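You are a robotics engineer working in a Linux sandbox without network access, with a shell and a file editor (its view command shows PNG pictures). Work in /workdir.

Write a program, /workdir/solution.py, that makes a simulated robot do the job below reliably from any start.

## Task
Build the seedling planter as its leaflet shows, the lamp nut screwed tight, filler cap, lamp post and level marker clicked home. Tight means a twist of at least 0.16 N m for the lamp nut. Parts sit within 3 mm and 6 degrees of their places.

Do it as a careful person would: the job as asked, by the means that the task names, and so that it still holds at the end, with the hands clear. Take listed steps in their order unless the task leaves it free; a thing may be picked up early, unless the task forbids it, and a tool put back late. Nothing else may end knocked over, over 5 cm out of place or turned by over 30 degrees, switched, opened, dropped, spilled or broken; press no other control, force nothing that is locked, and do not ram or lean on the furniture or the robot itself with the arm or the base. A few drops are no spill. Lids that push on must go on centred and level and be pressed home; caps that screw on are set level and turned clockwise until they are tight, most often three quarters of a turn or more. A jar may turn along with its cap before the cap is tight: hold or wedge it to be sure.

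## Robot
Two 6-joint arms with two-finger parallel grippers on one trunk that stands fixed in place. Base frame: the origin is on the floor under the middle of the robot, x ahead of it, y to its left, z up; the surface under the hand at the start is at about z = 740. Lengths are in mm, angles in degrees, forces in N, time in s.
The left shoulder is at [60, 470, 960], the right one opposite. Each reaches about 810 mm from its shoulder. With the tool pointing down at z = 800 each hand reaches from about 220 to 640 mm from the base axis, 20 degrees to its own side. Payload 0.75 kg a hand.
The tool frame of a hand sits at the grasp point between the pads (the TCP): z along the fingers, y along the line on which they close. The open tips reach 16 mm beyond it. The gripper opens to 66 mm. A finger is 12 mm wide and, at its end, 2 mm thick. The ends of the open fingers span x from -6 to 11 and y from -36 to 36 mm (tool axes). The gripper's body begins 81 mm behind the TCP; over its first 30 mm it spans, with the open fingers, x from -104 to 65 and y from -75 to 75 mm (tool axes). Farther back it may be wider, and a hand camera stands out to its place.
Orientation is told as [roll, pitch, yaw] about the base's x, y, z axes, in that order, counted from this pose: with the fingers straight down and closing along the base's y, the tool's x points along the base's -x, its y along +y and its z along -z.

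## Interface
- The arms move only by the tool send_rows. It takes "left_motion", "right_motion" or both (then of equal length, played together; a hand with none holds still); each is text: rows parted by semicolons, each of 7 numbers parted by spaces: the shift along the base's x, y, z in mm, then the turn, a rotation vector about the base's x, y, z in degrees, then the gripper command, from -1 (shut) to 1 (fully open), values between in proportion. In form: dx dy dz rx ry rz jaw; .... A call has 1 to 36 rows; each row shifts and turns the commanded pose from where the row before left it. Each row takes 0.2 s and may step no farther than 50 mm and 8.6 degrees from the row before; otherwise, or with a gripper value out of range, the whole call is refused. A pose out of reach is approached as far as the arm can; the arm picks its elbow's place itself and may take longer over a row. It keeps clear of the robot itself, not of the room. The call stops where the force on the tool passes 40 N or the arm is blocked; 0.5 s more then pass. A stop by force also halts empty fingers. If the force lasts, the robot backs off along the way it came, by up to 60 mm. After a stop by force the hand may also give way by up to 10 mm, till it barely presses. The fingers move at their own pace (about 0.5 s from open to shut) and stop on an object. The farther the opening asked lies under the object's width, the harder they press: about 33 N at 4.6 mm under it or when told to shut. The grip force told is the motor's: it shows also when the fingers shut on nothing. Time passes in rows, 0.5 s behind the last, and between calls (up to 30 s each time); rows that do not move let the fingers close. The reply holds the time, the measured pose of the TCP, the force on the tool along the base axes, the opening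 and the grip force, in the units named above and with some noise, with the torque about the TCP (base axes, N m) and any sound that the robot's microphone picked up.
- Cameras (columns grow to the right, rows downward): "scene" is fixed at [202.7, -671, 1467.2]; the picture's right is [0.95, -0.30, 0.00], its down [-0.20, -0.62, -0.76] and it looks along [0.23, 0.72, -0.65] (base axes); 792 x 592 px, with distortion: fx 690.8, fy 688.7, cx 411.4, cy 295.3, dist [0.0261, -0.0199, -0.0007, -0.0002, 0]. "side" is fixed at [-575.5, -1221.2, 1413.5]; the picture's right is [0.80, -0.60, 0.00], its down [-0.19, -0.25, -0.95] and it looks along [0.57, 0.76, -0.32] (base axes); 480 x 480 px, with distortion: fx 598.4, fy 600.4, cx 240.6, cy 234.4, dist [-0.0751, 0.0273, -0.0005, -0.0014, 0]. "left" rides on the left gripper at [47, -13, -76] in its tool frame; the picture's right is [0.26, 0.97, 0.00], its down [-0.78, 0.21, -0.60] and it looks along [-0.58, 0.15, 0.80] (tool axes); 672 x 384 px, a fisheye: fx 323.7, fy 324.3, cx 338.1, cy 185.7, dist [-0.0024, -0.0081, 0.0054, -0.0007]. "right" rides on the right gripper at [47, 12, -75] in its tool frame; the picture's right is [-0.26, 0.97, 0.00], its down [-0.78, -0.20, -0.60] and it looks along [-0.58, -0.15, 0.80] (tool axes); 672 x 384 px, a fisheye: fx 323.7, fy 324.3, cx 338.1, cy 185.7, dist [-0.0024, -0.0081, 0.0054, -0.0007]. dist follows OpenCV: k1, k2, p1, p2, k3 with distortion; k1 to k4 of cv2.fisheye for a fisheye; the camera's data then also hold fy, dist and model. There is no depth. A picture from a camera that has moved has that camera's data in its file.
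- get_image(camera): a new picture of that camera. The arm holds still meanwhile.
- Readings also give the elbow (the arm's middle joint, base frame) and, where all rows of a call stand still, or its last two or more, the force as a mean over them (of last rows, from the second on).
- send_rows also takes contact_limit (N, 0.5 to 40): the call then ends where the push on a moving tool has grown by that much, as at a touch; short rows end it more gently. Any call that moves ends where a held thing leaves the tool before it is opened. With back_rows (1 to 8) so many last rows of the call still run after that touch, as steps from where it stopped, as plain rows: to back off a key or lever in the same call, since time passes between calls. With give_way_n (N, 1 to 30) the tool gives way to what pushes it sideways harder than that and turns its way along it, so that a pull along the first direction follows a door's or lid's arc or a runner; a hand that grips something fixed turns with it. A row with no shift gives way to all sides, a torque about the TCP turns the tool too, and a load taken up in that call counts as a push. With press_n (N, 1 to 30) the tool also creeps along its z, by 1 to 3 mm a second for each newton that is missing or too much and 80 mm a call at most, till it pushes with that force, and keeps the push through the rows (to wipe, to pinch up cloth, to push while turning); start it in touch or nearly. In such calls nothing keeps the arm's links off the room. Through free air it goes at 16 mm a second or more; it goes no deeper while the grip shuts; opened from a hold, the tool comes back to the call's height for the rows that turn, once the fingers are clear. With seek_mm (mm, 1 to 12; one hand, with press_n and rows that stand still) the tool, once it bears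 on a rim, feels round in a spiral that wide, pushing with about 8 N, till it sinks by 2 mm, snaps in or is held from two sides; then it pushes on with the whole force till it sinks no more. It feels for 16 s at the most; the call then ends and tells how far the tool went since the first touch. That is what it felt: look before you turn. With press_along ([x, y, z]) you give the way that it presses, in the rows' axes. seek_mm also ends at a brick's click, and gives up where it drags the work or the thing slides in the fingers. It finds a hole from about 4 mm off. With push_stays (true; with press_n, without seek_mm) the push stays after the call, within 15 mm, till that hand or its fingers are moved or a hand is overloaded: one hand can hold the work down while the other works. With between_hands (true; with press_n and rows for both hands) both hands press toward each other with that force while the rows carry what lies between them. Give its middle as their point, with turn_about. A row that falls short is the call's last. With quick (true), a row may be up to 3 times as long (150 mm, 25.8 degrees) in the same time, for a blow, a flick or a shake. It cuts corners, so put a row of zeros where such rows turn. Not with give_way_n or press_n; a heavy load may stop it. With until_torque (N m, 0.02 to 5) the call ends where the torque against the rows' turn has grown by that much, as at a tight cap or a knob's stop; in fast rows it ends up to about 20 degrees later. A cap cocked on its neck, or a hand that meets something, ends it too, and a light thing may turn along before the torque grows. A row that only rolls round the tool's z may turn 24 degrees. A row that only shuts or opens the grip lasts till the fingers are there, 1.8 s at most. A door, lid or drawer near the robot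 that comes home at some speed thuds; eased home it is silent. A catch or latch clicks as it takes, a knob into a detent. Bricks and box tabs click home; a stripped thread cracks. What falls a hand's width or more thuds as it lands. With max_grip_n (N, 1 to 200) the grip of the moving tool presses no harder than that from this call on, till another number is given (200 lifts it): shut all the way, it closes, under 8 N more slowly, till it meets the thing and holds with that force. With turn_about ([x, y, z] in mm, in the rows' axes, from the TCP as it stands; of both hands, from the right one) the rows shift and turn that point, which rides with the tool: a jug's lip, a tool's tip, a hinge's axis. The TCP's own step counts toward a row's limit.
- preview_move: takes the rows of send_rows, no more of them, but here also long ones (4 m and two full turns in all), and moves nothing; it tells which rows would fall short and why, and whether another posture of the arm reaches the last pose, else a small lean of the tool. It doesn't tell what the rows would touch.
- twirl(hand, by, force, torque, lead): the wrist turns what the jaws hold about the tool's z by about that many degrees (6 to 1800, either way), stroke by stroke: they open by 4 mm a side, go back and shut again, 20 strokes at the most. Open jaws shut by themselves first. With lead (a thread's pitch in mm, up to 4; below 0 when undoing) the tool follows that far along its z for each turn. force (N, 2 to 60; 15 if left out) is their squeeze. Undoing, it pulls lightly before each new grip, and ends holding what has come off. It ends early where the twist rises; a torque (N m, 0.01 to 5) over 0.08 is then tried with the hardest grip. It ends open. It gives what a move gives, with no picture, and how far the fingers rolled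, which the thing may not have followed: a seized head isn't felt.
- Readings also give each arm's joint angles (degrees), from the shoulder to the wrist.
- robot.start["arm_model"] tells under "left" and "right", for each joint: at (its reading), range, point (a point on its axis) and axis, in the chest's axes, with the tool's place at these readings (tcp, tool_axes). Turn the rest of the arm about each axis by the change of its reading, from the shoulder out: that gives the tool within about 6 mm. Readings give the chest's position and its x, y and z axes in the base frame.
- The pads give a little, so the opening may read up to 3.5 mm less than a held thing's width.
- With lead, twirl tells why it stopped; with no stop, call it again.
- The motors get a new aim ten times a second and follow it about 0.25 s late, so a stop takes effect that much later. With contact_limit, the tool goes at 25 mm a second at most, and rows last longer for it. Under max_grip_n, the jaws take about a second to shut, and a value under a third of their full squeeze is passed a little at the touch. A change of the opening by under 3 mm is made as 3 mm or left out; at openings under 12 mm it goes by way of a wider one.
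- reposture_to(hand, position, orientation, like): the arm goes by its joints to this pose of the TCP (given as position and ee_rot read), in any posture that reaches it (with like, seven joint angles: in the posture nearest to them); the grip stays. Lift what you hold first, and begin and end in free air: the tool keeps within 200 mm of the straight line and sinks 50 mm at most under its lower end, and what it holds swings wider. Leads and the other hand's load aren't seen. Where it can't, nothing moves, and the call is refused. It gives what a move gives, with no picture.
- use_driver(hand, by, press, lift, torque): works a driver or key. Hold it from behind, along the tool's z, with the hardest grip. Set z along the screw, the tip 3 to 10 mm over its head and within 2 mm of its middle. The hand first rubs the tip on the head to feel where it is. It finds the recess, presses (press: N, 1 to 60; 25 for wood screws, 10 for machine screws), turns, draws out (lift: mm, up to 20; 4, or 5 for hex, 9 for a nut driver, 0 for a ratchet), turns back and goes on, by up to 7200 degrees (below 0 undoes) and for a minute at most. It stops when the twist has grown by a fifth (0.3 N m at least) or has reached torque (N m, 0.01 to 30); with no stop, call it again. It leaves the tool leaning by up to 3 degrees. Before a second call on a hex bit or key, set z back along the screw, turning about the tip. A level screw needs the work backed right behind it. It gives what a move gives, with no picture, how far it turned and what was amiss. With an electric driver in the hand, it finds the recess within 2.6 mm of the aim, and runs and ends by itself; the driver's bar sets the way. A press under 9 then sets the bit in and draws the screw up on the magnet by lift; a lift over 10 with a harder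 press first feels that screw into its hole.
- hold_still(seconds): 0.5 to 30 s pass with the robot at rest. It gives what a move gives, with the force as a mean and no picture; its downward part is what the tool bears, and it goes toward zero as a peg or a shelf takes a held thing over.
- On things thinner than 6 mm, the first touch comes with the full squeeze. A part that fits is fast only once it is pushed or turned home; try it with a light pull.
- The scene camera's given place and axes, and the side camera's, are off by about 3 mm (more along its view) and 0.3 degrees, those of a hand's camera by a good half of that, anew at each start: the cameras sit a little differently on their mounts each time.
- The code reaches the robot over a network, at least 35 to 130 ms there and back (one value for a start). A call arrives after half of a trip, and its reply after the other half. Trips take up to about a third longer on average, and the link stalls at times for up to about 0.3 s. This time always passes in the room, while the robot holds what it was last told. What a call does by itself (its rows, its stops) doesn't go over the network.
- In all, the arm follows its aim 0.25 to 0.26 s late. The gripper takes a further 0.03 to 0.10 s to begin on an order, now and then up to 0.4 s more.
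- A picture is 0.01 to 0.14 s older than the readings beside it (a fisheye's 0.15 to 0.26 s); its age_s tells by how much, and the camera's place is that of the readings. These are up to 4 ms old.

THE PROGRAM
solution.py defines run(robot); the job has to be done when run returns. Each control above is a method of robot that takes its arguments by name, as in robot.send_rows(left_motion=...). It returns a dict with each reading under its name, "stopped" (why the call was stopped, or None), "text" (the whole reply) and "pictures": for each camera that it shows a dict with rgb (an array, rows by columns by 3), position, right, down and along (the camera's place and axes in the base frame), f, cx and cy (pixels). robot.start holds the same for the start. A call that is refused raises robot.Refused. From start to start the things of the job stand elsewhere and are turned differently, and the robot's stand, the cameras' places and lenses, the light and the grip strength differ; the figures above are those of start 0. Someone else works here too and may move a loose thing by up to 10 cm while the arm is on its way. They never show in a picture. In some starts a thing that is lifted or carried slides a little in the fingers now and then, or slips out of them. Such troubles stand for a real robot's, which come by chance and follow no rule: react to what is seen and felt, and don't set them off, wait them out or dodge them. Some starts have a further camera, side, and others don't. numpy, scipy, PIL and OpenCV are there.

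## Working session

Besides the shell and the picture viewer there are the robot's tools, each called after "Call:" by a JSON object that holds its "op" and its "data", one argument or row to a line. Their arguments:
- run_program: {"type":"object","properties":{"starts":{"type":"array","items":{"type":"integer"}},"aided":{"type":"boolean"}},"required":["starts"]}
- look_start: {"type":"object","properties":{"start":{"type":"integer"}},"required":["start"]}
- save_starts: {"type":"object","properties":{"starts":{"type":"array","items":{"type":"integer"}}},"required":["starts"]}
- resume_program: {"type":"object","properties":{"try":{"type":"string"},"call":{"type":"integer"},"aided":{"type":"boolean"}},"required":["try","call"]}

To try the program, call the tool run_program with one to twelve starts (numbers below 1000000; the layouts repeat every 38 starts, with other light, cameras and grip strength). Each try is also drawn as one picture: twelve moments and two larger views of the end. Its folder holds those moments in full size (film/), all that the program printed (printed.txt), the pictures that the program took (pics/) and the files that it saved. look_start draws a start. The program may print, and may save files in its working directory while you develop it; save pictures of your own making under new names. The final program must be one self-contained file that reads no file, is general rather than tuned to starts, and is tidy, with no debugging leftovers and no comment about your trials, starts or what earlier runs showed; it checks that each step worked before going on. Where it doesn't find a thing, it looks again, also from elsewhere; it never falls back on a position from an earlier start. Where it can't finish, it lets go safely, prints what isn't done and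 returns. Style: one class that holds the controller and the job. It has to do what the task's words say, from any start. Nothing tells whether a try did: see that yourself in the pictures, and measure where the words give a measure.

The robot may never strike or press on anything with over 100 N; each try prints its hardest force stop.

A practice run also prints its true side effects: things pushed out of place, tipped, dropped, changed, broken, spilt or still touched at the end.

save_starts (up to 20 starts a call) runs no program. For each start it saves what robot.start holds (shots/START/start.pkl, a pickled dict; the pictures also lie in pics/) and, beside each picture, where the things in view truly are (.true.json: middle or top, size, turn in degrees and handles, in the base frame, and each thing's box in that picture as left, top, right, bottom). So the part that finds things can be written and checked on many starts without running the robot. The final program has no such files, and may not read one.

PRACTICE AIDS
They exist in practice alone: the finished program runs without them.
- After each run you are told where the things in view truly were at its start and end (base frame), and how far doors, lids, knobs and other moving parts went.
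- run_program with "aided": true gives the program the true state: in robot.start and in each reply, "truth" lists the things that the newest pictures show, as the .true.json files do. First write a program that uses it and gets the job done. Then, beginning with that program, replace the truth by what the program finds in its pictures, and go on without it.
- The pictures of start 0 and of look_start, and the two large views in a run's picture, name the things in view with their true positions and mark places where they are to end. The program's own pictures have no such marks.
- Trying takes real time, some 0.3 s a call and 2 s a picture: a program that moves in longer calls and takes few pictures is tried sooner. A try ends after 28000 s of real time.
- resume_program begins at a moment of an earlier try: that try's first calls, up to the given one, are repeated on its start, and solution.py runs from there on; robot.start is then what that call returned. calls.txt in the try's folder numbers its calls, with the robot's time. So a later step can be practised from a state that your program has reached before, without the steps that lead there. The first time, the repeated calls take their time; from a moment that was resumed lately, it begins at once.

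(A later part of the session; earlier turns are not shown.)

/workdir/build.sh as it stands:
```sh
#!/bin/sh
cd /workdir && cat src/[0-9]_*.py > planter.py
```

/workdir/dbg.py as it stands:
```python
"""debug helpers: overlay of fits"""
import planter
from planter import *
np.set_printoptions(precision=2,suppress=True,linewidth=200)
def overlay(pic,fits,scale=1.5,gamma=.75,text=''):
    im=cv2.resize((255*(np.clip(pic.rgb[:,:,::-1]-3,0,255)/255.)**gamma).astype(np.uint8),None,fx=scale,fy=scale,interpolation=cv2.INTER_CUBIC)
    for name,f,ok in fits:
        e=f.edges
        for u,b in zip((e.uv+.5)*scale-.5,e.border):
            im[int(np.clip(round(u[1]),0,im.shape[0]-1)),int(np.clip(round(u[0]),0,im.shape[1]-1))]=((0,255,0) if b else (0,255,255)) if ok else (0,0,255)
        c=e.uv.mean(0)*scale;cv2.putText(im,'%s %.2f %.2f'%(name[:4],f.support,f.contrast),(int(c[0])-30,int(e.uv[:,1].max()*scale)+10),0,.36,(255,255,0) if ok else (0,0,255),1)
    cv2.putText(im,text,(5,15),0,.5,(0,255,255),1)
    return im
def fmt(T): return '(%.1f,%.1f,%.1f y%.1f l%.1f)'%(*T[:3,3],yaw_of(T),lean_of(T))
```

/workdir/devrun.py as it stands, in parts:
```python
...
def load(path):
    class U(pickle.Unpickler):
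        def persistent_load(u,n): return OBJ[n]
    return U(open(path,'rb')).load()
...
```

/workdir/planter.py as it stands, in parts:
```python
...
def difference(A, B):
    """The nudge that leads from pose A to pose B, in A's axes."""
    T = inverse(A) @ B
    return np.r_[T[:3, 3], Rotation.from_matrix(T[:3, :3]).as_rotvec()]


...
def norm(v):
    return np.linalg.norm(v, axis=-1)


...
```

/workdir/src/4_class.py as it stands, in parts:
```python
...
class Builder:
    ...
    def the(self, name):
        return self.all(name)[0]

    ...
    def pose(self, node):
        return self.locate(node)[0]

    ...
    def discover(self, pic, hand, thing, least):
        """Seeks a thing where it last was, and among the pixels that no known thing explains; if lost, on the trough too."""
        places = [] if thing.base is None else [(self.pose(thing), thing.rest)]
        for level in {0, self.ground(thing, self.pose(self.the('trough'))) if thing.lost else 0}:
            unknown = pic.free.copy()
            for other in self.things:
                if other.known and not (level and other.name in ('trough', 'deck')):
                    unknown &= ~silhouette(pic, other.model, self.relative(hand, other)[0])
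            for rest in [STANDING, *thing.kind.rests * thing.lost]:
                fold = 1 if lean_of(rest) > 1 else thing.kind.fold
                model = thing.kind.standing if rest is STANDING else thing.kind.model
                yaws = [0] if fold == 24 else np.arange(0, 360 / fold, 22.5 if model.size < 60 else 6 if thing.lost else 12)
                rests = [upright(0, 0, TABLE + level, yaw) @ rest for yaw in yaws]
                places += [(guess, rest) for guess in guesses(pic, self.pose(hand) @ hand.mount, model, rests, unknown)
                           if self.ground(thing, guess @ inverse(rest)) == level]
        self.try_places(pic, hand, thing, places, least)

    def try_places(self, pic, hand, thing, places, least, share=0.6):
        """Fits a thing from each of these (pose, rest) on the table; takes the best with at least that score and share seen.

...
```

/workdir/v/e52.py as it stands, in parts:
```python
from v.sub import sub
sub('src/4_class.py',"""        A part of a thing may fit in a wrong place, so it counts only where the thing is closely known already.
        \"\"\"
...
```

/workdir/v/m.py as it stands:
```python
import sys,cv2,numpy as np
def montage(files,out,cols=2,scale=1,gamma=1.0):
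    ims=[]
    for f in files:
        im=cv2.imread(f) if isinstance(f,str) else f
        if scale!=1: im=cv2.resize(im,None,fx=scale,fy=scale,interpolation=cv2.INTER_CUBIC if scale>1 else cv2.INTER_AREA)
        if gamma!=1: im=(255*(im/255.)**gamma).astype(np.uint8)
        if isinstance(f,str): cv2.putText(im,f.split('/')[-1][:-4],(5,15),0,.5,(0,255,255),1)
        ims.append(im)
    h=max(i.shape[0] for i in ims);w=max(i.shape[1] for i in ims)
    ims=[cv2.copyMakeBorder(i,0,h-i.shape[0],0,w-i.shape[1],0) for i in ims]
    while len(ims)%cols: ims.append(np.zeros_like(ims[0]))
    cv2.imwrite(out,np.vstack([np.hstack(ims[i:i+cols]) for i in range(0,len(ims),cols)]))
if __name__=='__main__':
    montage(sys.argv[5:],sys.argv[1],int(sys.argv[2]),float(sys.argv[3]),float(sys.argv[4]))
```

```bash
cd /workdir && cat devrun.py dev_solution.py v/resurvey.py v/s.sh; sleep 400; cat v/resurvey.txt
```

```text
"""dev wrapper: logs, overlays, checkpoints"""
import sys,os,json,pickle,time,traceback,importlib
sys.path.insert(0,'/workdir')
from dbg import *
class Rob:
    def __init__(s,robot,n=0): s.r=robot;s.start=robot.start;s.n=n;s.log=[];s.last=robot.start;s.Refused=robot.Refused;s.truth=robot.start.get('truth')
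    def __getattr__(s,name):
        f=getattr(s.r,name)
        def g(**kw):
            t=time.time();r=f(**kw);s.n+=1
            if 'time_s' in r: s.last=r
            if r.get('truth'): s.truth=r['truth']
            s.log.append(dict(n=s.n,name=name,kw=kw,r={k:v for k,v in r.items() if k!='pictures'},dt=time.time()-t,pic={c:{k:v for k,v in p.items() if k!='rgb'} for c,p in r.get('pictures',{}).items()}))
            extra=[l for l in r.get('text','').split('\n') if l and not l.startswith(('time_s','left_','right_','chest','stops so far','stopped in row')) and 'joints allow' not in l] if name!='get_image' else []
            if r.get('stopped') or extra: print('   #%d'%s.n,name,'STOP' if r.get('stopped') else '',r.get('stopped') or '',extra)
            return r
        return g
D6=np.array([1,1,1,DEGREE,DEGREE,DEGREE])
class Dev(Builder):
    verbose=2;depth=0
    def say(s,*a): print('#%d'%s.robot.n,*a,flush=True)
    def photograph(s,h): s.pic=super().photograph(h);s.fits=[];return s.pic
    def match(s,pic,h,t):
        f=super().match(pic,h,t)
        if f: s.fits.append([t.name,f,False]);f.t=t
        return f
    def absorb(s,h,t,f):
        for e in s.fits:
            if e[1] is f: e[2]=True
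        super().absorb(h,t,f)
    def look(s,h,*w,**k):
        was={id(t):s.pose(t) for t in w if t.base is not None};known=[t.known for t in s.things]
        ok=super().look(h,*w,**k);os.makedirs('ov',exist_ok=True)
        fits=[e for e in s.fits if e[2] or e[1].support>.45 or e[0] in [t.name for t in w]]
        cv2.imwrite('ov/%03d.jpg'%s.robot.n,overlay(s.pic,fits,text=str(s.robot.n)),[cv2.IMWRITE_JPEG_QUALITY,92])
        q={}
        for n,f,o in s.fits:
            if o or id(f.t) not in q: q[id(f.t)]='%.2f/%.2f/%d'%(f.support,f.contrast,f.count)
        s.say(' look',h.name[0],' '.join('%s%s[%s] d=%s'%('' if t.seen else '!',t.name,q.get(id(t),''),(difference(was[id(t)],s.pose(t))/D6).round(1) if id(t) in was and t.base is not None else '') for t in w),
              *[('+' if t.known else 'LOST ')+t.name+('(%.0f,%.0f)[%s]'%(*s.pose(t)[:2,3],q.get(id(t),''))) for t,k in zip(s.things,known) if k!=t.known])
        s.dump('ov/%03d.pkl'%s.robot.n,h=h.name)
        return ok
    def drive(s,h,path,free=True,**k):
        q0=h.q;r=super().drive(h,path,free,**k)
        e=forward(h.shoulder,h.q)[0][:3,3]-forward(h.shoulder,path[-1])[0][:3,3]
        if s.verbose>1: s.say('   drive',h.name[0],len(path),'mv',((path[-1]-q0)/DEGREE).round(1),'err',((h.q-path[-1])/DEGREE).round(2),'tcp',e.round(1),'' if free else 'C F%s gap %s'%(s.F,h.gap))
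        return r
    def grip(s,h,o,*a): super().grip(h,o,*a);s.say(' grip %.0f'%o,'gap',h.gap,'F',s.robot.last[h.name+'_grip_force'])
    def roll(s,h,a,**k): super().roll(h,a,**k);s.say('   roll to %.0f at %.1f twist %.2f gap %.1f z %.1f'%(a/DEGREE,h.q[5]/DEGREE,h.twist,h.gap,s.pose(h)[2,3]),h.stopped or '')
    def pick(s,t,w):
        T=s.pose(t)@w.grasp;s.say('PICK',t.name,fmt(s.pose(t)),w.hand.name,'cost %.1f tilt %.0f'%(w.cost,180-lean_of(T)),(s.joints(w.hand,T)/DEGREE).round(0));return super().pick(t,w)
    def find(s,t,*a):
        try: return super().find(t,*a)
        except Trouble as e:
            if 'not to be found' in str(e): raise RuntimeError(str(e))
            raise
    def set_down(s,h,seat): s.say('SET DOWN',h.held.name,fmt(seat));return super().set_down(h,seat)
    def miss(s,t,p,seat):
        m=super().miss(t,p,seat);s.say(' miss',t.name,(m/D6).round(1));return m
    def send(s,h,aims,*a,**k):
        try: return super().send(h,aims,*a,**k)
        finally:
            s.F=s.robot.last[h.name+'_contact_force'];s.Tq=s.robot.last[h.name+'_ft_torque']
    def insist(s,step,*a):
        if step.__name__!='rest': s.checkpoint('%s %s'%(step.__name__,a[0] if a else ''))
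        return super().insist(step,*a)
    def dump(s,path,**k):
        class P(pickle.Pickler):
            def persistent_id(p,o): return 'grain' if isinstance(o,np.ndarray) and o.ndim==3 and o.shape[0]>300 else NAMED.get(id(o))
        P(open(path,'wb')).dump(dict(n=s.robot.n,state={k:v for k,v in s.__dict__.items() if k not in('robot','pic','fits')},**k))
    def checkpoint(s,tag):
        s.dump('ck_%03d.pkl'%s.robot.n,tag=tag);s.say('CHECKPOINT',tag,'t=%.0f'%s.robot.last['time_s'],'real %.0f'%(time.time()-T0))
    def show(s):
        print('; '.join(t.name+fmt(s.pose(t)) for t in s.things if t.base is not None))
        for h in s.hands: x=s.x[h.slot];print(h.name,'off',x[:6]/DEGREE,'sag',x[6:12]/DEGREE,'shift',x[12:15],'lag',(h.lag[:12]/DEGREE).round(2))
    def resume(s):
        steps=[(s.fetch_trough,)]*(not s.the('pump').done)
        for n,fs in FITTINGS.items(): steps+=[(s.fit_in,n,k) for k in range(sum(t.done for t in s.all(n)),len(fs))]
        return steps+[(s.tighten,)]
OBJ={**{'k:'+n:k for n,k in KINDS.items()},**{'m:'+n:k.model for n,k in KINDS.items()},**{'s:'+n:k.standing for n,k in KINDS.items()},'bare':KINDS['post'].model,'holder':shape(HOLDER),'leaf':LEAFLET.model,'standing':STANDING,'grain':np.zeros((384,672,2),np.float32)}
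NAMED={id(o):n for n,o in OBJ.items()}
def load(path):
    class U(pickle.Unpickler):
        def persistent_load(u,n): return OBJ[n]
    return U(open(path,'rb')).load()
T0=time.time()
def begin(robot,ck=None,cls=Dev):
    if ck is None: return cls(Rob(robot))
    c=load(ck);b=cls.__new__(cls);b.__dict__.update(c['state']);b.robot=Rob(robot,c['n'])
    for t in b.things: t.model=t.kind.standing if t.parent is None and t.rest is STANDING else t.kind.model
    return b
def guard(b,f):
    try: f()
    except Exception: traceback.print_exc(file=sys.stdout)
    finally:
        b.checkpoint('end');b.show();pickle.dump(b.robot.log,open('log.pkl','wb'))
import sys;sys.path.insert(0,'/workdir')
from devrun import *
def run(robot):
    b=begin(robot)
    guard(b,b.build)
"""replay the looks of the survey (and find_all) offline: python v/resurvey.py runs..."""
import sys;sys.path.insert(0,'/workdir')
from v.replay import *
from multiprocessing import Pool
NAMES={'planter trough':'trough','water pump':'pump','level float':'float','planter deck':'deck','net pot':'pot','seedling plug':'plug','grow dome':'dome'}
class Quiet(Builder):
    def absorb(s,h,t,f):
        super().absorb(h,t,f);s.abs.append((t.name,f.score,f.share))
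def one(run):
    F=Fake(run);c=load(run+'/ck_000.pkl');b=Quiet.__new__(Quiet)
    old=c['state'];start={'arm_model':{h.name:{'point':[[*h.shoulder[:2],0],[0,0,h.shoulder[2]]]} for h in old['hands']},'chest position':[0,0,0]}
    first=next(l['r'] for l in F.log.values() if 'left_position' in l['r'])
    F.start={**first,**start};b.__init__(F)
    for h,o in zip(b.hands,old['hands']): h.q=h.looked=o.q;h.gap=o.gap
    end=int(os.environ.get('END',0)) or min(int(os.path.basename(f)[3:-4]) for f in glob.glob(run+'/ck_*.pkl') if 'ck_000' not in f)
    truth={};log=[];t0=time.process_time();mounted=set();b.abs=[]
    for n in sorted(F.log):
        if n>end: break
        l=F.log[n];F.n=n
        for t in l['r'].get('truth') or []:
            if t['name'] in NAMES: truth[NAMES[t['name']],tuple(t['centre'][:2])]=t['centre']
        if l['name']!='get_image': b.read(l['r']);continue
        h=[h for h in b.hands if h.name==l['kw']['camera']][0]
        if h.name not in mounted: mounted.add(h.name);h.mount=fit_mount(b.photograph(h),h.mount,h.gap);continue
        was=[(t.known,b.pose(t)[:2,3] if t.base is not None else None) for t in b.things];b.abs=[];b.look(h)
        for t,(k,p) in zip(b.things,was):
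            if k and (not t.known or norm(b.pose(t)[:2,3]-p)>42): log.append('%d:-%s(%.0f,%.0f)'%(n,t.name,*p))
        if os.environ.get('V'): print(n,h.name,' '.join('%s%.2f/%.1f'%a for a in b.abs),'|',' '.join('+%s(%.0f,%.0f)'%(t.name,*b.pose(t)[:2,3]) for t,(k,p) in zip(b.things,was) if t.known and not k),(b.x[h.slot][:6]/DEGREE).round(1),b.x[h.slot][12:15].round(0))
    errs=[];bad=[]
    for t in b.things:
        if t.known and t.name in('pump','float','pot','plug','dome'):
            e=min([b.pose(t)[:2,3]-np.array(c[:2]) for (nm,_),c in truth.items() if nm==t.name] or [np.zeros(2)],key=norm);errs.append(e)
            if norm(e)>28: bad.append('%s(%.0f,%.0f)'%(t.name,*b.pose(t)[:2,3]))
    nut=b.the('nut')
    if nut.known and not(380<b.pose(nut)[0,3]<600 and -330<b.pose(nut)[1,3]<-100): bad.append('nut(%.0f,%.0f)'%tuple(b.pose(nut)[:2,3]))
    errs=np.array(errs).reshape(-1,2)
    return '%s cpu %.0f err %s sd %s missing %s BAD %s %s'%(run[5:],time.process_time()-t0,errs.mean(0).round(0),errs.std(0).round(0),[t.name for t in b.things if not t.known],bad,' '.join(log))
if __name__=='__main__':
    with Pool(int(os.environ.get('J',os.cpu_count()))) as p:
        for r in p.imap(one,sys.argv[1:]): print(r.replace("BAD []","").replace("missing []","").replace("'",""),flush=True)
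#!/bin/sh
for d in /workdir/runs/$1*; do echo "== $d"; grep -v "  drive\|  roll" $d/printed.txt | cut -c1-${2:-170} | grep "Trouble\|PICK\|SET\|LOST\|STOP\|thud\|crack\|!\|rror\|Not done\|built\|CHECKPOINT end\|reach"; done
035_start38 cpu 7 err [-3. -1.] sd [1. 2.]   
035_start49 cpu 7 err [-1. -4.] sd [2. 2.]   
035_start53 cpu 9 err [-2.  1.] sd [1. 1.] missing [dome]  
035_start55 cpu 11 err [ 6. -2.] sd [2. 2.]   11:-dome(356,-300)
035_start56 cpu 9 err [ 1. -6.] sd [3. 1.] missing [nut]  22:-nut(611,441)
035_start61 cpu 9 err [ 5. -2.] sd [1. 2.]   
035_start62 cpu 12 err [-1. -1.] sd [1. 2.] missing [nut]  22:-nut(422,340)
035_start69 cpu 9 err [ 4. -3.] sd [2. 2.]   
036_start38 cpu 8 err [-3. -1.] sd [1. 2.]   
036_start40 cpu 11 err [ 4. -0.] sd [2. 2.]   
036_start42 cpu 11 err [ 7. -9.] sd [4. 2.]  BAD [nut(323,-168)] 
036_start43 cpu 10 err [-1.  0.] sd [1. 1.]   
036_start44 cpu 10 err [-3.  1.] sd [1. 1.]   
036_start45 cpu 8 err [1. 7.] sd [6. 2.]   
036_start46 cpu 9 err [5. 3.] sd [1. 2.]  BAD [nut(316,-137)] 
036_start48 cpu 7 err [2. 3.] sd [3. 2.]  BAD [nut(364,-155)] 
036_start51 cpu 10 err [ 1. -6.] sd [2. 2.]  BAD [nut(351,-200)] 
036_start52 cpu 9 err [0. 9.] sd [3. 1.] missing [nut]  11:-dome(444,-349)
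036_start54 cpu 9 err [ -0. -10.] sd [3. 2.]   
036_start57 cpu 10 err [-2.  1.] sd [1. 2.]   
037_start39 cpu 8 err [-6. -2.] sd [2. 1.]   
037_start42 cpu 11 err [  6. -10.] sd [4. 2.]  BAD [nut(322,-168)] 
037_start45 cpu 8 err [2. 7.] sd [5. 2.]   
037_start48 cpu 7 err [-0.  4.] sd [2. 1.]  BAD [nut(361,-155)] 
037_start51 cpu 8 err [ 0. -4.] sd [2. 1.]  BAD [nut(350,-199)] 
037_start59 cpu 7 err [2. 7.] sd [2. 2.] missing [pot] BAD [nut(481,407)] 
037_start60 cpu 9 err [  6. -13.] sd [7. 3.]   11:-dome(346,-382)
037_start63 cpu 9 err [-1. 12.] sd [5. 2.] missing [dome]  4:-cap(430,13)
037_start64 cpu 7 err [-3. -1.] sd [1. 1.] missing [dome]  
037_start65 cpu 9 err [-3.  3.] sd [1. 1.] missing [dome]  
037_start67 cpu 7 err [-5.  3.] sd [2. 1.]  BAD [nut(349,-146)] 
037_start70 cpu 8 err [4. 7.] sd [3. 2.]  BAD [nut(354,-244)] 
```

```bash
cd /workdir && V=1 J=1 OMP_NUM_THREADS=1 python v/resurvey.py runs/037_start59 | cut -c1-260; grep -v "  drive" runs/037_start59/printed.txt | cut -c1-200 | head -40; cat v/zo.py
```

```text
037_start59 cpu 8 err [2. 7.] sd [2. 2.] missing [pot] BAD [nut(481,407)] 
2 left trough1.39/0.6 deck1.40/0.9 pump1.46/1.0 pot1.46/1.0 plug1.32/1.0 float1.36/1.0 cap1.43/1.0 marker1.32/1.0 head1.27/0.7 nut1.09/0.7 | +trough(546,76) +deck(549,311) +head(522,-271) +pump(446,172) +pot(334,387) +plug(360,502) +float(403,96) +cap(405,38) 
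4 right pump1.38/1.0 float1.40/1.0 cap1.41/1.0 marker1.13/1.0 post1.14/1.0 dome0.98/1.0 | +post(686,-293) +dome(380,-344) [ 0.3  0.  -0.2 -0.6  0.6 -1.2] [2. 5. 2.]
7 right trough1.03/0.3 head1.23/0.8 cap1.47/1.0 marker1.28/1.0 dome0.79/1.0 dome0.80/1.0 | +dome(492,-363) +dome(580,-376) [ 0.1 -0.  -0.4 -0.7  0.7 -1.8] [3. 5. 2.]
9 right trough1.27/0.8 deck1.31/0.4 head1.31/0.9 marker1.34/0.2 dome0.92/1.0 dome0.81/1.0 dome0.54/0.9 |  [ 0.2 -0.  -0.5 -0.7  1.  -1.7] [4. 6. 0.]
11 right trough1.21/0.1 head1.36/0.8 post0.97/1.0 dome0.55/0.6 dome0.80/1.0 dome0.93/1.0 | +dome(668,-387) [ 0.1 -0.1 -0.4 -0.7  0.9 -1.8] [3. 6. 0.]
13 right head1.36/0.0 post1.03/1.0 dome0.63/0.5 dome0.93/1.0 dome0.69/1.0 dome0.88/1.0 |  [ 0.1 -0.1 -0.5 -0.7  1.  -2. ] [3. 6. 0.]
15 right trough1.28/0.1 head1.47/0.3 dome0.93/1.0 dome0.63/1.0 dome1.32/0.7 dome1.34/0.5 |  [ 0.1 -0.  -0.3 -0.7  0.9 -2. ] [ 4.  6. -0.]
18 left trough1.33/1.0 deck1.35/0.7 head1.22/0.2 post1.09/0.7 pump1.39/1.0 float1.24/1.0 cap1.37/0.8 nut0.96/1.0 pot1.46/1.0 pot1.29/1.0 plug1.33/0.8 plug1.27/1.0 | +pot(741,391) +pot(580,427) +plug(603,488) +plug(684,489) [-0.7 -0.1 -0.1  5.5 -1.5 -0.2] [-8. 
20 left trough1.18/0.8 deck1.40/0.5 head0.97/0.2 post1.08/0.2 cap1.34/0.3 marker1.28/1.0 pot1.48/1.0 pot1.32/1.0 plug1.26/0.1 plug1.27/1.0 |  [-1.1 -0.1 -0.1  5.5 -1.5 -0.8] [-7. -1. -2.]
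22 left trough0.91/0.2 deck1.43/0.7 pump1.23/0.9 float1.05/0.7 cap1.33/0.6 marker1.22/1.0 pot1.35/1.0 pot1.45/0.8 plug1.30/1.0 plug1.24/1.0 | +plug(513,487) [-1.3  0.2 -0.3  5.5 -1.6 -1.2] [-7.  0. -0.]
24 left trough1.39/0.1 deck1.37/0.2 pot1.43/1.0 pot1.33/0.5 plug1.22/1.0 plug1.18/1.0 |  [-1.3  0.3 -0.5  5.5 -1.6 -1.2] [-7.  1.  0.]
26 left trough1.37/0.1 deck1.29/0.5 pump1.34/1.0 pot1.47/1.0 pot1.42/1.0 plug1.38/1.0 plug1.18/1.0 plug1.31/0.9 plug1.23/1.0 |  [-1.3  0.3 -0.4  5.5 -1.8 -1.2] [-7.  1.  1.]
#0 CHECKPOINT survey  t=0 real 0
#2  look l  +trough(546,79)[0.86/0.91/239] +deck(546,314)[0.98/0.87/333] +head(525,-269)[0.93/0.70/127] +pump(444,174)[1.00/0.93/96] +pot(330,387)[1.00/0.91/78] +plug(355,503)[0.89/0.91/90] +float(402
#4  look r  +post(687,-288)[0.89/0.43/192] +dome(383,-343)[0.70/0.59/74]
#7  look r  +dome(492,-363)[0.57/0.48/74] +dome(580,-377)[0.50/0.55/74]
#9  look r 
#11  look r  +dome(668,-387)[0.59/0.62/74]
#13  look r 
#15  look r 
#18  look l  +pot(740,391)[1.00/0.93/79] +pot(579,427)[0.87/0.85/84] +plug(602,488)[0.90/0.83/73] +plug(683,489)[0.79/0.96/90]
#20  look l 
#22  look l  +plug(511,487)[0.81/0.86/90]
#24  look l 
#26  look l 
#26 CHECKPOINT find_all  t=42 real 117
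#28  look l !pot[] d=
#30  look l !pot[] d=
#32  look l !pot[] d=
#34  look l !pot[] d=
#36  look l !pot[] d=
#38  look l !pot[] d=
#40  look l !pot[] d=
#42  look l !pot[] d=
#44  look l !pot[0.54/0.46/82] d=
#47  look r !pot[0.33/0.34/52] d=
#49  look r !pot[] d=
#51  look r !pot[0.47/0.43/80] d=
#53  look r !pot[] d=
#55  look r !pot[0.46/0.41/74] d=
#57  look r !pot[0.55/0.49/80] d=
#59  look r !pot[] d=
#61  look r !pot[] d=
Traceback (most recent call last):
  File "/workdir/devrun.py", line 53, in find
    try: return super().find(t,*a)
                ~~~~~~~~~~~~^^^^^^
  File "/workdir/planter.py", line 1390, in find
    raise Trouble('the %s is not to be found' % thing.name)
planter.Trouble: the pot is not to be found

During handling of the above exception, another exception occurred:
"""zo.py run n:name[@seat index] ... zoom with model points drawn, hidden ones too"""
import sys;sys.path.insert(0,'/workdir')
from v.replay import *
import v.m as M
run=glob.glob('runs/%s*'%sys.argv[1])[0];F=Fake(run);out=[];size=int(os.environ.get('S',600))
for a in sys.argv[2:]:
    n,name,*k=a.split(':');b,h=restore(run,int(n),F)
    t=b.all(name)[int(k[0])] if k else h.held if h.held and h.held.name==name else min([t for t in b.all(name) if t.base is not None],key=lambda t:norm(b.relative(h,t)[0][:3,3]))
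    pose=b.relative(h,t)[0];c=contour(t.model,inverse(pose)[:3,3]);uv=project(b.pic,apply(pose,c.P[c.seen]))
    im=zoom(b.pic,uv,size,float(os.environ.get('G',1.3)),pad=float(os.environ.get('P',.8)));cv2.putText(im,a,(5,15),0,.5,(0,255,255));out.append(im)
M.montage(out,'v/a.png',min(len(out),1500//size))
```

```bash
cd /workdir && python v/m.py v/a.png 2 1 1.2 runs/037_start59/ov/002.jpg runs/037_start59/ov/018.jpg runs/037_start59/ov/022.jpg runs/037_start59/ov/026.jpg
```

```text
(no output)
```

View /workdir/v/a.png

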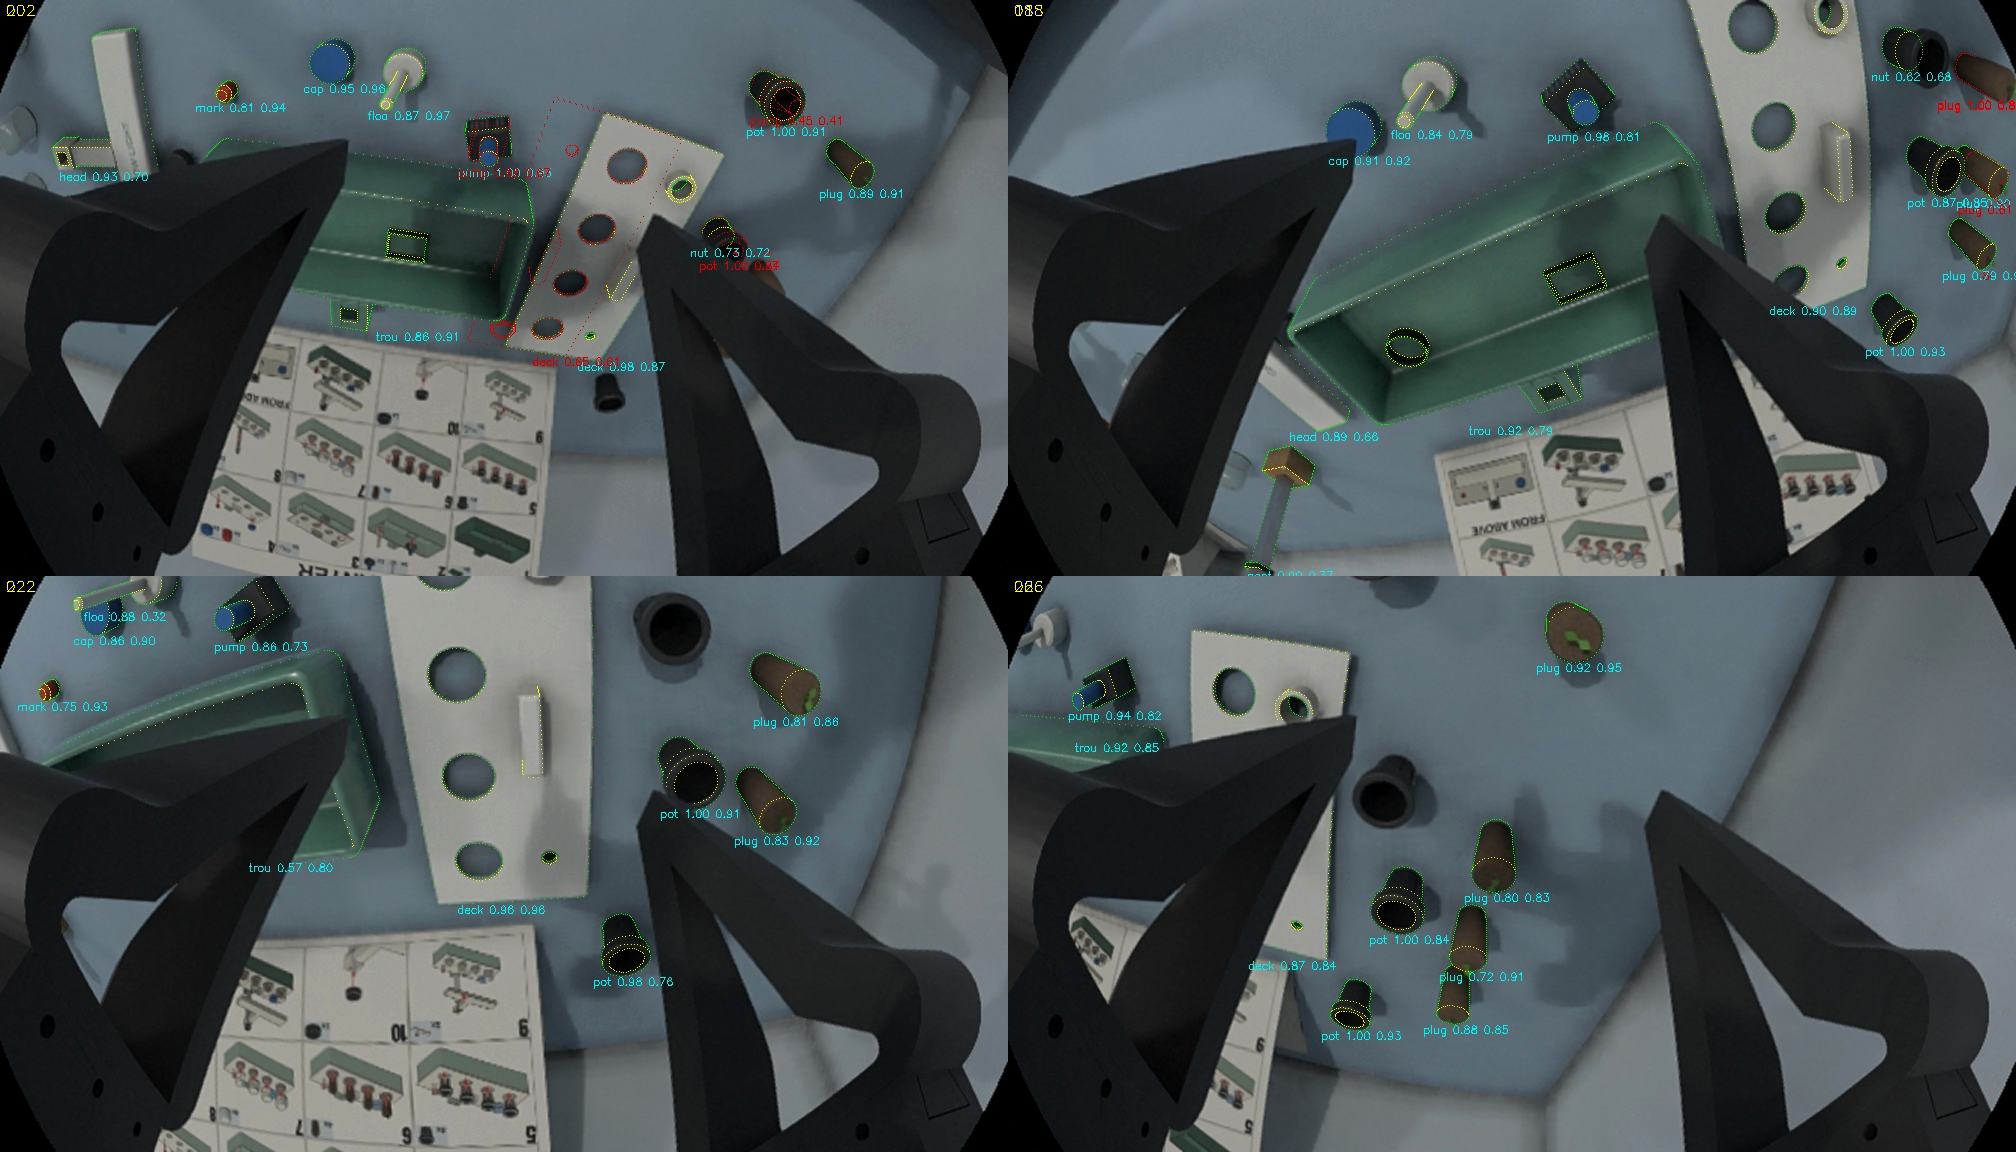

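```bash
cd /workdir && cat > v/e53.py <<'E'
from v.sub import sub
f='src/4_class.py'
sub(f,'''        """Seeks a thing where it last was, and among the pixels that no known thing explains; if lost, on the trough too."""
        places = [] if thing.base is None else [(self.pose(thing), thing.rest)]
''','''        """Seeks a thing where it last was, and among the pixels that no known thing explains; if lost, on the trough too.

        The foot of any black part may pass for the nut, so the nut gives way to a part that is found in its place.
        """
        nut, places = self.the('nut'), [] if thing.base is None else [(self.pose(thing), thing.rest)]
''')
sub(f,'''                if other.known and not (level and other.name in ('trough', 'deck')):''','''                if other.known and other is not nut and not (level and other.name in ('trough', 'deck')):''')
sub(f,'''        self.try_places(pic, hand, thing, places, least)
''','''        self.try_places(pic, hand, thing, places, least)
        if thing.known and thing is not nut and nut.known and not nut.parent:
            nut.known = norm(difference(self.pose(nut), self.pose(thing))[:3]) > 20
''')
E
PYTHONPATH=. python v/e53.py && ./build.sh && sed -i 's/380<b.pose(nut)\[0,3\]/280<b.pose(nut)[0,3]/' v/resurvey.py && END=60 V=1 J=1 OMP_NUM_THREADS=1 python v/resurvey.py runs/037_start59 runs/037_start63 | cut -c1-250
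```

```text
037_start59 cpu 12 err [2. 7.] sd [2. 2.]   18:-nut(485,409)
2 left trough1.39/0.6 deck1.40/0.9 pump1.46/1.0 pot1.46/1.0 plug1.32/1.0 float1.36/1.0 cap1.43/1.0 marker1.32/1.0 head1.27/0.7 nut1.09/0.7 | +trough(546,76) +deck(549,311) +head(522,-271) +pump(446,172) +pot(334,387) +plug(360,502) +float(403,96) +ca
4 right pump1.38/1.0 float1.40/1.0 cap1.41/1.0 marker1.13/1.0 post1.14/1.0 dome0.98/1.0 | +post(686,-293) +dome(380,-344) [ 0.3  0.  -0.2 -0.6  0.6 -1.2] [2. 5. 2.]
7 right trough1.03/0.3 head1.23/0.8 cap1.47/1.0 marker1.28/1.0 dome0.79/1.0 dome0.80/1.0 | +dome(492,-363) +dome(580,-376) [ 0.1 -0.  -0.4 -0.7  0.7 -1.8] [3. 5. 2.]
9 right trough1.27/0.8 deck1.31/0.4 head1.31/0.9 marker1.34/0.2 dome0.92/1.0 dome0.81/1.0 dome0.54/0.9 |  [ 0.2 -0.  -0.5 -0.7  1.  -1.7] [4. 6. 0.]
11 right trough1.21/0.1 head1.36/0.8 post0.97/1.0 dome0.55/0.6 dome0.80/1.0 dome0.93/1.0 | +dome(668,-387) [ 0.1 -0.1 -0.4 -0.7  0.9 -1.8] [3. 6. 0.]
13 right head1.36/0.0 post1.03/1.0 dome0.63/0.5 dome0.93/1.0 dome0.69/1.0 dome0.88/1.0 |  [ 0.1 -0.1 -0.5 -0.7  1.  -2. ] [3. 6. 0.]
15 right trough1.28/0.1 head1.47/0.3 dome0.93/1.0 dome0.63/1.0 dome1.32/0.7 dome1.34/0.5 |  [ 0.1 -0.  -0.3 -0.7  0.9 -2. ] [ 4.  6. -0.]
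18 left trough1.33/1.0 deck1.35/0.7 head1.22/0.2 post1.09/0.7 pump1.39/1.0 float1.24/1.0 cap1.37/0.8 nut0.96/1.0 pot1.46/1.0 pot1.42/1.0 pot1.29/1.0 plug1.33/0.8 plug1.29/1.0 | +pot(741,391) +pot(484,408) +pot(580,427) +plug(603,488) +plug(684,489) [
20 left trough1.18/0.8 deck1.40/0.5 head0.97/0.2 post1.08/0.2 cap1.34/0.3 marker1.28/1.0 pot1.48/1.0 pot1.32/1.0 plug1.26/0.1 plug1.27/1.0 |  [-1.1 -0.1 -0.1  5.5 -1.5 -0.8] [-7. -1. -2.]
22 left trough0.91/0.2 deck1.43/0.7 pump1.23/0.9 float1.05/0.7 cap1.33/0.6 marker1.22/1.0 pot1.35/1.0 pot1.46/1.0 pot1.45/0.8 plug1.29/1.0 plug1.24/1.0 | +plug(513,486) [-1.3  0.2 -0.4  5.5 -1.6 -1.2] [-7.  1. -0.]
24 left trough1.40/0.1 deck1.37/0.2 pot1.43/1.0 pot1.33/0.5 plug1.21/1.0 plug1.17/1.0 |  [-1.3  0.3 -0.4  5.5 -1.6 -1.2] [-7.  1.  0.]
26 left trough1.37/0.1 deck1.29/0.5 pump1.34/1.0 pot1.47/1.0 pot1.28/1.0 pot1.42/1.0 plug1.38/1.0 plug1.18/1.0 plug1.32/0.9 plug1.23/1.0 |  [-1.3  0.3 -0.4  5.5 -1.7 -1.2] [-7.  1.  1.]
28 left trough1.05/0.4 deck1.29/0.4 pump1.04/0.5 pot1.44/1.0 pot1.40/1.0 pot1.38/1.0 plug1.29/1.0 plug1.12/1.0 plug1.28/1.0 |  [-1.3  0.3 -0.4  5.5 -1.8 -1.3] [-7.  2.  1.]
30 left trough1.35/1.0 deck1.29/0.9 pump1.24/0.2 pot1.40/1.0 pot1.45/0.2 plug1.18/0.5 |  [-1.4  0.2 -0.3  5.5 -1.8 -1.3] [-7.  1.  1.]
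32 left pot1.47/0.9 pot1.43/0.4 plug1.21/1.0 plug1.28/1.0 plug1.25/0.9 |  [-1.3  0.3 -0.3  5.5 -1.8 -1.2] [-7.  1.  2.]
34 left trough1.39/0.7 deck1.42/0.2 head1.27/0.1 pot1.41/0.8 pot1.44/0.2 plug1.23/0.9 plug1.22/1.0 |  [-1.3  0.3 -0.3  5.5 -1.8 -1.2] [-7.  1.  1.]
36 left trough1.12/0.8 deck1.25/0.5 pump1.33/1.0 pot1.37/1.0 pot1.41/1.0 pot1.31/0.6 pot1.30/0.6 plug1.30/1.0 plug1.13/1.0 plug1.20/1.0 plug1.16/1.0 |  [-1.3  0.2 -0.2  5.5 -1.8 -1.2] [-6.  1.  2.]
38 left trough1.42/0.3 deck1.41/0.2 head0.99/0.4 pump1.18/1.0 float0.93/1.0 cap1.42/1.0 marker1.35/1.0 pot1.26/0.5 plug1.19/1.0 |  [-1.3  0.2 -0.2  5.5 -1.8 -1.2] [-6.  1.  1.]
40 left trough1.27/0.9 deck1.34/0.6 head1.23/0.2 post0.99/1.0 pump1.25/0.3 float1.30/0.5 cap1.35/0.9 marker1.35/1.0 pot1.48/1.0 pot1.26/1.0 plug0.86/0.1 plug1.20/0.8 |  [-1.3  0.2 -0.2  5.5 -1.8 -1.3] [-7.  1.  1.]
42 left trough1.48/0.7 deck1.26/0.8 head1.38/0.2 post1.18/0.5 pot1.45/0.6 pot1.39/1.0 pot1.46/1.0 plug1.41/0.7 plug1.42/0.8 |  [-1.3  0.2 -0.2  5.5 -1.8 -1.3] [-6.  1.  1.]
44 left trough1.36/0.5 deck1.42/0.9 head1.27/0.4 post1.05/0.1 pump1.11/1.0 float0.90/1.0 cap1.39/0.9 marker1.29/1.0 pot1.40/0.3 nut1.26/1.0 | +nut(519,-120) [-1.4  0.2 -0.2  5.5 -1.8 -1.3] [-7.  1.  2.]
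47 right trough1.40/0.3 head1.14/0.9 cap1.44/1.0 nut1.11/1.0 marker1.14/1.0 dome0.88/1.0 dome0.67/0.6 |  [ 0.6 -0.1 -0.3 -0.8  1.  -2. ] [ 7.  2. -0.]
49 right trough1.36/0.5 head1.30/1.0 post1.05/1.0 nut0.83/1.0 marker1.16/1.0 dome0.70/0.3 dome0.59/0.7 dome0.67/1.0 |  [ 0.6 -0.  -0.3 -0.8  1.  -2. ] [ 7.  2. -0.]
51 right trough1.32/0.2 deck1.44/0.1 head1.42/0.8 post0.88/0.7 pump1.38/0.9 float1.35/1.0 cap1.39/1.0 nut1.17/1.0 marker1.42/1.0 dome1.00/0.2 dome0.90/1.0 dome0.72/0.9 |  [ 0.6 -0.1 -0.3 -0.8  1.  -2. ] [ 7.  3. -1.]
53 right trough1.46/0.2 head1.45/0.2 post1.15/1.0 cap1.49/1.0 nut1.16/0.9 marker1.39/1.0 dome1.35/0.1 |  [ 0.6 -0.  -0.3 -0.7  1.  -2. ] [ 7.  3. -0.]
55 right trough1.42/0.4 deck1.47/0.4 head1.37/0.5 pump1.39/1.0 float1.14/1.0 cap1.38/1.0 nut1.23/1.0 marker1.38/1.0 |  [ 0.6  0.  -0.2 -0.7  0.9 -2.1] [7. 3. 0.]
57 right trough1.33/0.3 head1.38/0.5 post1.17/1.0 nut1.24/1.0 marker0.78/0.3 dome0.80/1.0 dome0.99/1.0 dome1.21/1.0 |  [ 0.6  0.1 -0.3 -0.7  1.  -2. ] [7. 3. 0.]
59 right post1.02/0.9 dome0.83/0.9 dome0.90/1.0 dome0.78/1.0 |  [ 0.6  0.1 -0.3 -0.7  1.  -2. ] [7. 3. 0.]
2 left deck1.44/1.0 pot1.38/1.0 pot1.38/0.7 cap1.37/1.0 marker1.28/1.0 plug1.21/0.9 plug1.15/1.0 float1.19/1.0 | +deck(556,312) +pot(448,423) +pot(648,430) +plug(455,483) +plug(317,480) +float(448,76) +cap(430,13) +marker(480,-115) [-0.3 -0.1 -0.1  5
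4 right marker1.28/1.0 pump1.42/1.0 nut1.39/0.8 head1.32/0.9 post1.09/0.8 | +head(518,-289) +post(688,-286) +pump(366,72) +nut(409,-231) [-0.7 -0.2 -0.3  5.2  1.7  0.9] [13. -1.  2.]
7 right head1.07/0.5 post1.12/0.7 pump1.17/0.5 float1.16/0.7 nut1.34/1.0 marker1.21/1.0 cap1.46/1.0 | +cap(415,11) [-0.8 -0.2 -0.1  5.1  1.8  0.1] [13. -1.  2.]
9 right deck1.36/0.4 head1.22/1.0 post0.94/0.3 nut1.29/1.0 marker1.28/1.0 trough1.39/0.6 dome0.93/1.0 | +trough(565,61) +dome(455,-370) [-0.8 -0.2  0.1  5.   1.4  0.1] [13.  0.  3.]
11 right trough1.34/0.6 head1.46/0.9 post1.01/1.0 nut1.09/0.5 dome0.70/0.8 dome1.01/1.0 dome0.98/1.0 | +dome(603,-372) +dome(680,-383) [-0.8 -0.   0.   4.9  1.5 -0. ] [13. -0.  2.]
13 right head1.47/0.1 post0.97/1.0 dome0.98/1.0 dome1.05/1.0 |  [-0.8  0.1  0.   5.   1.4 -0.1] [13. -0.  2.]
15 right trough1.42/0.1 head1.41/0.4 post1.12/0.4 nut1.46/1.0 marker1.32/1.0 dome1.17/1.0 dome1.16/1.0 dome1.14/0.8 |  [-0.7  0.3  0.1  5.   1.3  0.1] [13. -1.  3.]
18 left trough1.24/0.6 deck1.36/1.0 head1.22/0.1 pump1.26/1.0 float1.45/1.0 cap1.43/1.0 pot1.33/0.4 pot1.43/0.4 pot1.38/1.0 plug1.32/0.8 | +pot(563,408) +plug(530,500) [-0.7 -0.2 -0.1  5.1 -1.6  2.3] [-10.   1.   1.]
20 left trough1.43/0.7 deck1.36/0.6 head1.35/0.7 float1.47/0.5 pot1.40/1.0 pot1.35/1.0 plug1.35/0.7 plug1.12/1.0 pot1.34/0.9 | +pot(339,341) [-0.8  0.1 -0.2  5.1 -1.7  2.1] [-10.   2.   0.]
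22 left trough1.06/0.4 deck1.44/0.9 pot1.46/1.0 pot1.46/1.0 pot1.24/1.0 plug1.13/1.0 plug1.04/0.8 plug1.22/1.0 | +plug(616,488) [-0.6  0.4 -0.6  5.1 -1.6  2.5] [-12.   2.   0.]
24 left deck1.43/0.2 pot1.33/0.3 pot1.47/1.0 pot1.46/1.0 plug1.21/1.0 plug1.27/0.4 plug1.15/1.0 plug1.24/1.0 |  [-0.6  0.4 -0.4  5.1 -1.8  2.5] [-12.   2.   1.]
26 left trough1.04/0.1 deck1.27/0.5 pot1.40/0.8 plug1.43/1.0 plug1.17/1.0 plug0.93/0.8 |  [-0.6  0.6 -0.5  5.1 -1.8  2.4] [-13.   2.   1.]
29 right trough1.02/0.1 head1.28/0.5 post1.01/1.0 nut1.34/0.3 marker1.33/1.0 dome1.20/1.0 dome1.10/1.0 dome1.18/0.9 |  [-0.7  0.2  0.1  4.9  1.4  0.1] [14. -1.  2.]
31 right head1.34/0.8 post1.09/1.0 nut1.19/1.0 marker1.31/0.6 dome1.01/0.7 dome0.94/1.0 |  [-0.7  0.2  0.1  4.9  1.4  0.1] [14. -1.  3.]
33 right trough1.36/1.0 head1.42/0.5 post1.15/0.7 pump1.45/1.0 float1.04/1.0 cap1.42/1.0 nut1.17/0.6 marker1.34/1.0 |  [-0.7  0.2  0.1  4.9  1.4  0.1] [14. -1.  3.]
35 right trough1.40/0.7 head1.46/0.4 float0.84/0.5 cap1.44/0.7 nut1.17/1.0 marker1.35/1.0 |  [-0.7  0.3  0.   4.9  1.4  0.1] [14. -1.  3.]
37 right trough1.30/0.3 deck1.19/0.0 head1.45/0.2 post1.12/0.7 float0.92/0.6 dome1.17/0.7 |  [-0.6  0.3  0.   4.9  1.4  0.1] [14. -1.  3.]
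39 right trough1.23/0.6 deck1.45/0.3 head1.35/0.9 post1.06/0.8 pump1.41/1.0 float1.30/1.0 cap1.38/1.0 nut1.43/1.0 marker1.11/1.0 dome0.91/1.0 dome0.93/0.9 |  [-0.6  0.3 -0.   4.9  1.4  0.2] [14. -1.  3.]
42 left trough1.31/0.9 deck1.33/0.6 head1.11/0.2 post0.91/1.0 float1.11/1.0 cap1.42/1.0 pot1.47/1.0 pot1.30/1.0 plug0.90/0.3 |  [-0.6  0.6 -0.5  5.1 -1.8  2.4] [-12.   2.   1.]
44 left 037_start63 cpu 15 err [ 0. 12.] sd [5. 2.] missing [dome]  4:-cap(430,13)
trough1.40/0.8 deck1.26/0.9 head1.28/0.2 post1.19/0.5 pot1.33/0.6 pot1.46/1.0 pot1.47/1.0 plug1.28/0.2 plug1.25/1.0 plug1.24/0.8 |  [-0.6  0.6 -0.6  5.1 -1.7  2.4] [-12.   2.   1.]
46 left trough1.38/0.3 deck1.44/1.0 head1.10/0.3 pump1.37/1.0 float1.18/1.0 marker1.31/1.0 pot1.44/1.0 |  [-0.6  0.7 -0.6  5.1 -1.7  2.5] [-13.   2.   1.]
48 left trough1.31/0.9 deck1.42/0.8 pot1.36/1.0 pot1.44/1.0 plug1.21/1.0 |  [-0.6  0.7 -0.6  5.1 -1.7  2.4] [-12.   2.   1.]
50 left trough1.21/0.6 deck1.36/0.3 pot1.47/1.0 plug1.23/1.0 |  [-0.6  0.7 -0.6  5.1 -1.7  2.4] [-12.   2.   1.]
52 left trough1.27/0.3 deck1.37/0.3 pot1.38/1.0 pot1.38/0.8 pot1.46/1.0 plug1.19/0.9 plug1.12/1.0 plug1.15/1.0 |  [-0.6  0.7 -0.7  5.1 -1.7  2.4] [-13.   2.   1.]
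54 left trough0.88/0.1 deck1.32/0.6 pump1.31/1.0 cap1.23/0.2 pot1.26/1.0 pot1.25/1.0 plug1.06/1.0 plug1.09/1.0 plug1.21/1.0 plug1.25/1.0 |  [-0.6  0.6 -0.7  5.2 -1.7  2.5] [-13.   2.   0.]
56 left trough1.37/0.1 deck1.36/0.2 pot1.31/1.0 plug1.19/1.0 |  [-0.6  0.6 -0.7  5.2 -1.6  2.5] [-13.   2.   0.]
58 left trough1.32/0.7 deck1.33/0.5 pot1.29/1.0 pot1.34/0.9 pot1.38/1.0 plug1.11/0.9 plug0.96/1.0 plug1.20/1.0 plug1.18/1.0 |  [-0.6  0.4 -0.6  5.2 -1.6  2.5] [-12.   1.   0.]
```

```bash
cd /workdir && python - <<'E'
import json
t=json.load(open([f for f in __import__('glob').glob('shots/25/*scene*.true.json')+__import__('glob').glob('shots/25/pics/*scene*.true.json')][0]))
for x in (t if isinstance(t,list) else t.get('things',t)): 
    if 'dome' in x['name']: print(x)
E
R=runs/037_start63/ov; python v/m.py v/a.png 3 0.9 1.2 $R/004.jpg $R/009.jpg $R/011.jpg $R/015.jpg $R/029.jpg $R/031.jpg; grep -v "  drive" runs/037_start63/printed.txt | cut -c1-200 | sed -n 14,36p
```

```text
{'name': 'grow dome', 'centre': [304.0, -288.0, 760.0], 'size': [47.0, 47.0, 41.0], 'yaw': -80.0, 'tilt': 0, 'foot_top_z': [740.0, 781.0], 'box': [374, 436, 404, 474]}
{'name': 'grow dome', 'centre': [448.0, -375.0, 760.0], 'size': [47.0, 47.0, 41.0], 'yaw': -100.0, 'tilt': 0, 'foot_top_z': [740.0, 781.0], 'box': [481, 456, 512, 494]}
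{'name': 'grow dome', 'centre': [595.0, -382.0, 760.0], 'size': [47.0, 47.0, 41.0], 'yaw': -63.0, 'tilt': 0, 'foot_top_z': [740.0, 781.0], 'box': [568, 432, 601, 469]}
{'name': 'grow dome', 'centre': [673.0, -396.0, 760.0], 'size': [47.0, 47.0, 41.0], 'yaw': -114.0, 'tilt': 0, 'foot_top_z': [740.0, 781.0], 'box': [616, 426, 651, 462]}
#26 CHECKPOINT find_all  t=43 real 118
#29  look r !dome[] d=
#31  look r !dome[] d= LOST head(556,-300)[0.33/0.23/131]
#33  look r !dome[0.23/0.07/53] d=
#35  look r !dome[0.19/0.33/74] d=
#37  look r !dome[] d=
#39  look r !dome[] d=
#42  look l !dome[] d=
#44  look l !dome[] d=
#46  look l !dome[] d=
#48  look l !dome[] d=
#50  look l !dome[] d=
#52  look l !dome[] d=
#54  look l !dome[] d=
#56  look l !dome[] d=
#58  look l !dome[] d=
Traceback (most recent call last):
  File "/workdir/devrun.py", line 53, in find
    try: return super().find(t,*a)
                ~~~~~~~~~~~~^^^^^^
  File "/workdir/planter.py", line 1390, in find
    raise Trouble('the %s is not to be found' % thing.name)
planter.Trouble: the dome is not to be found
```

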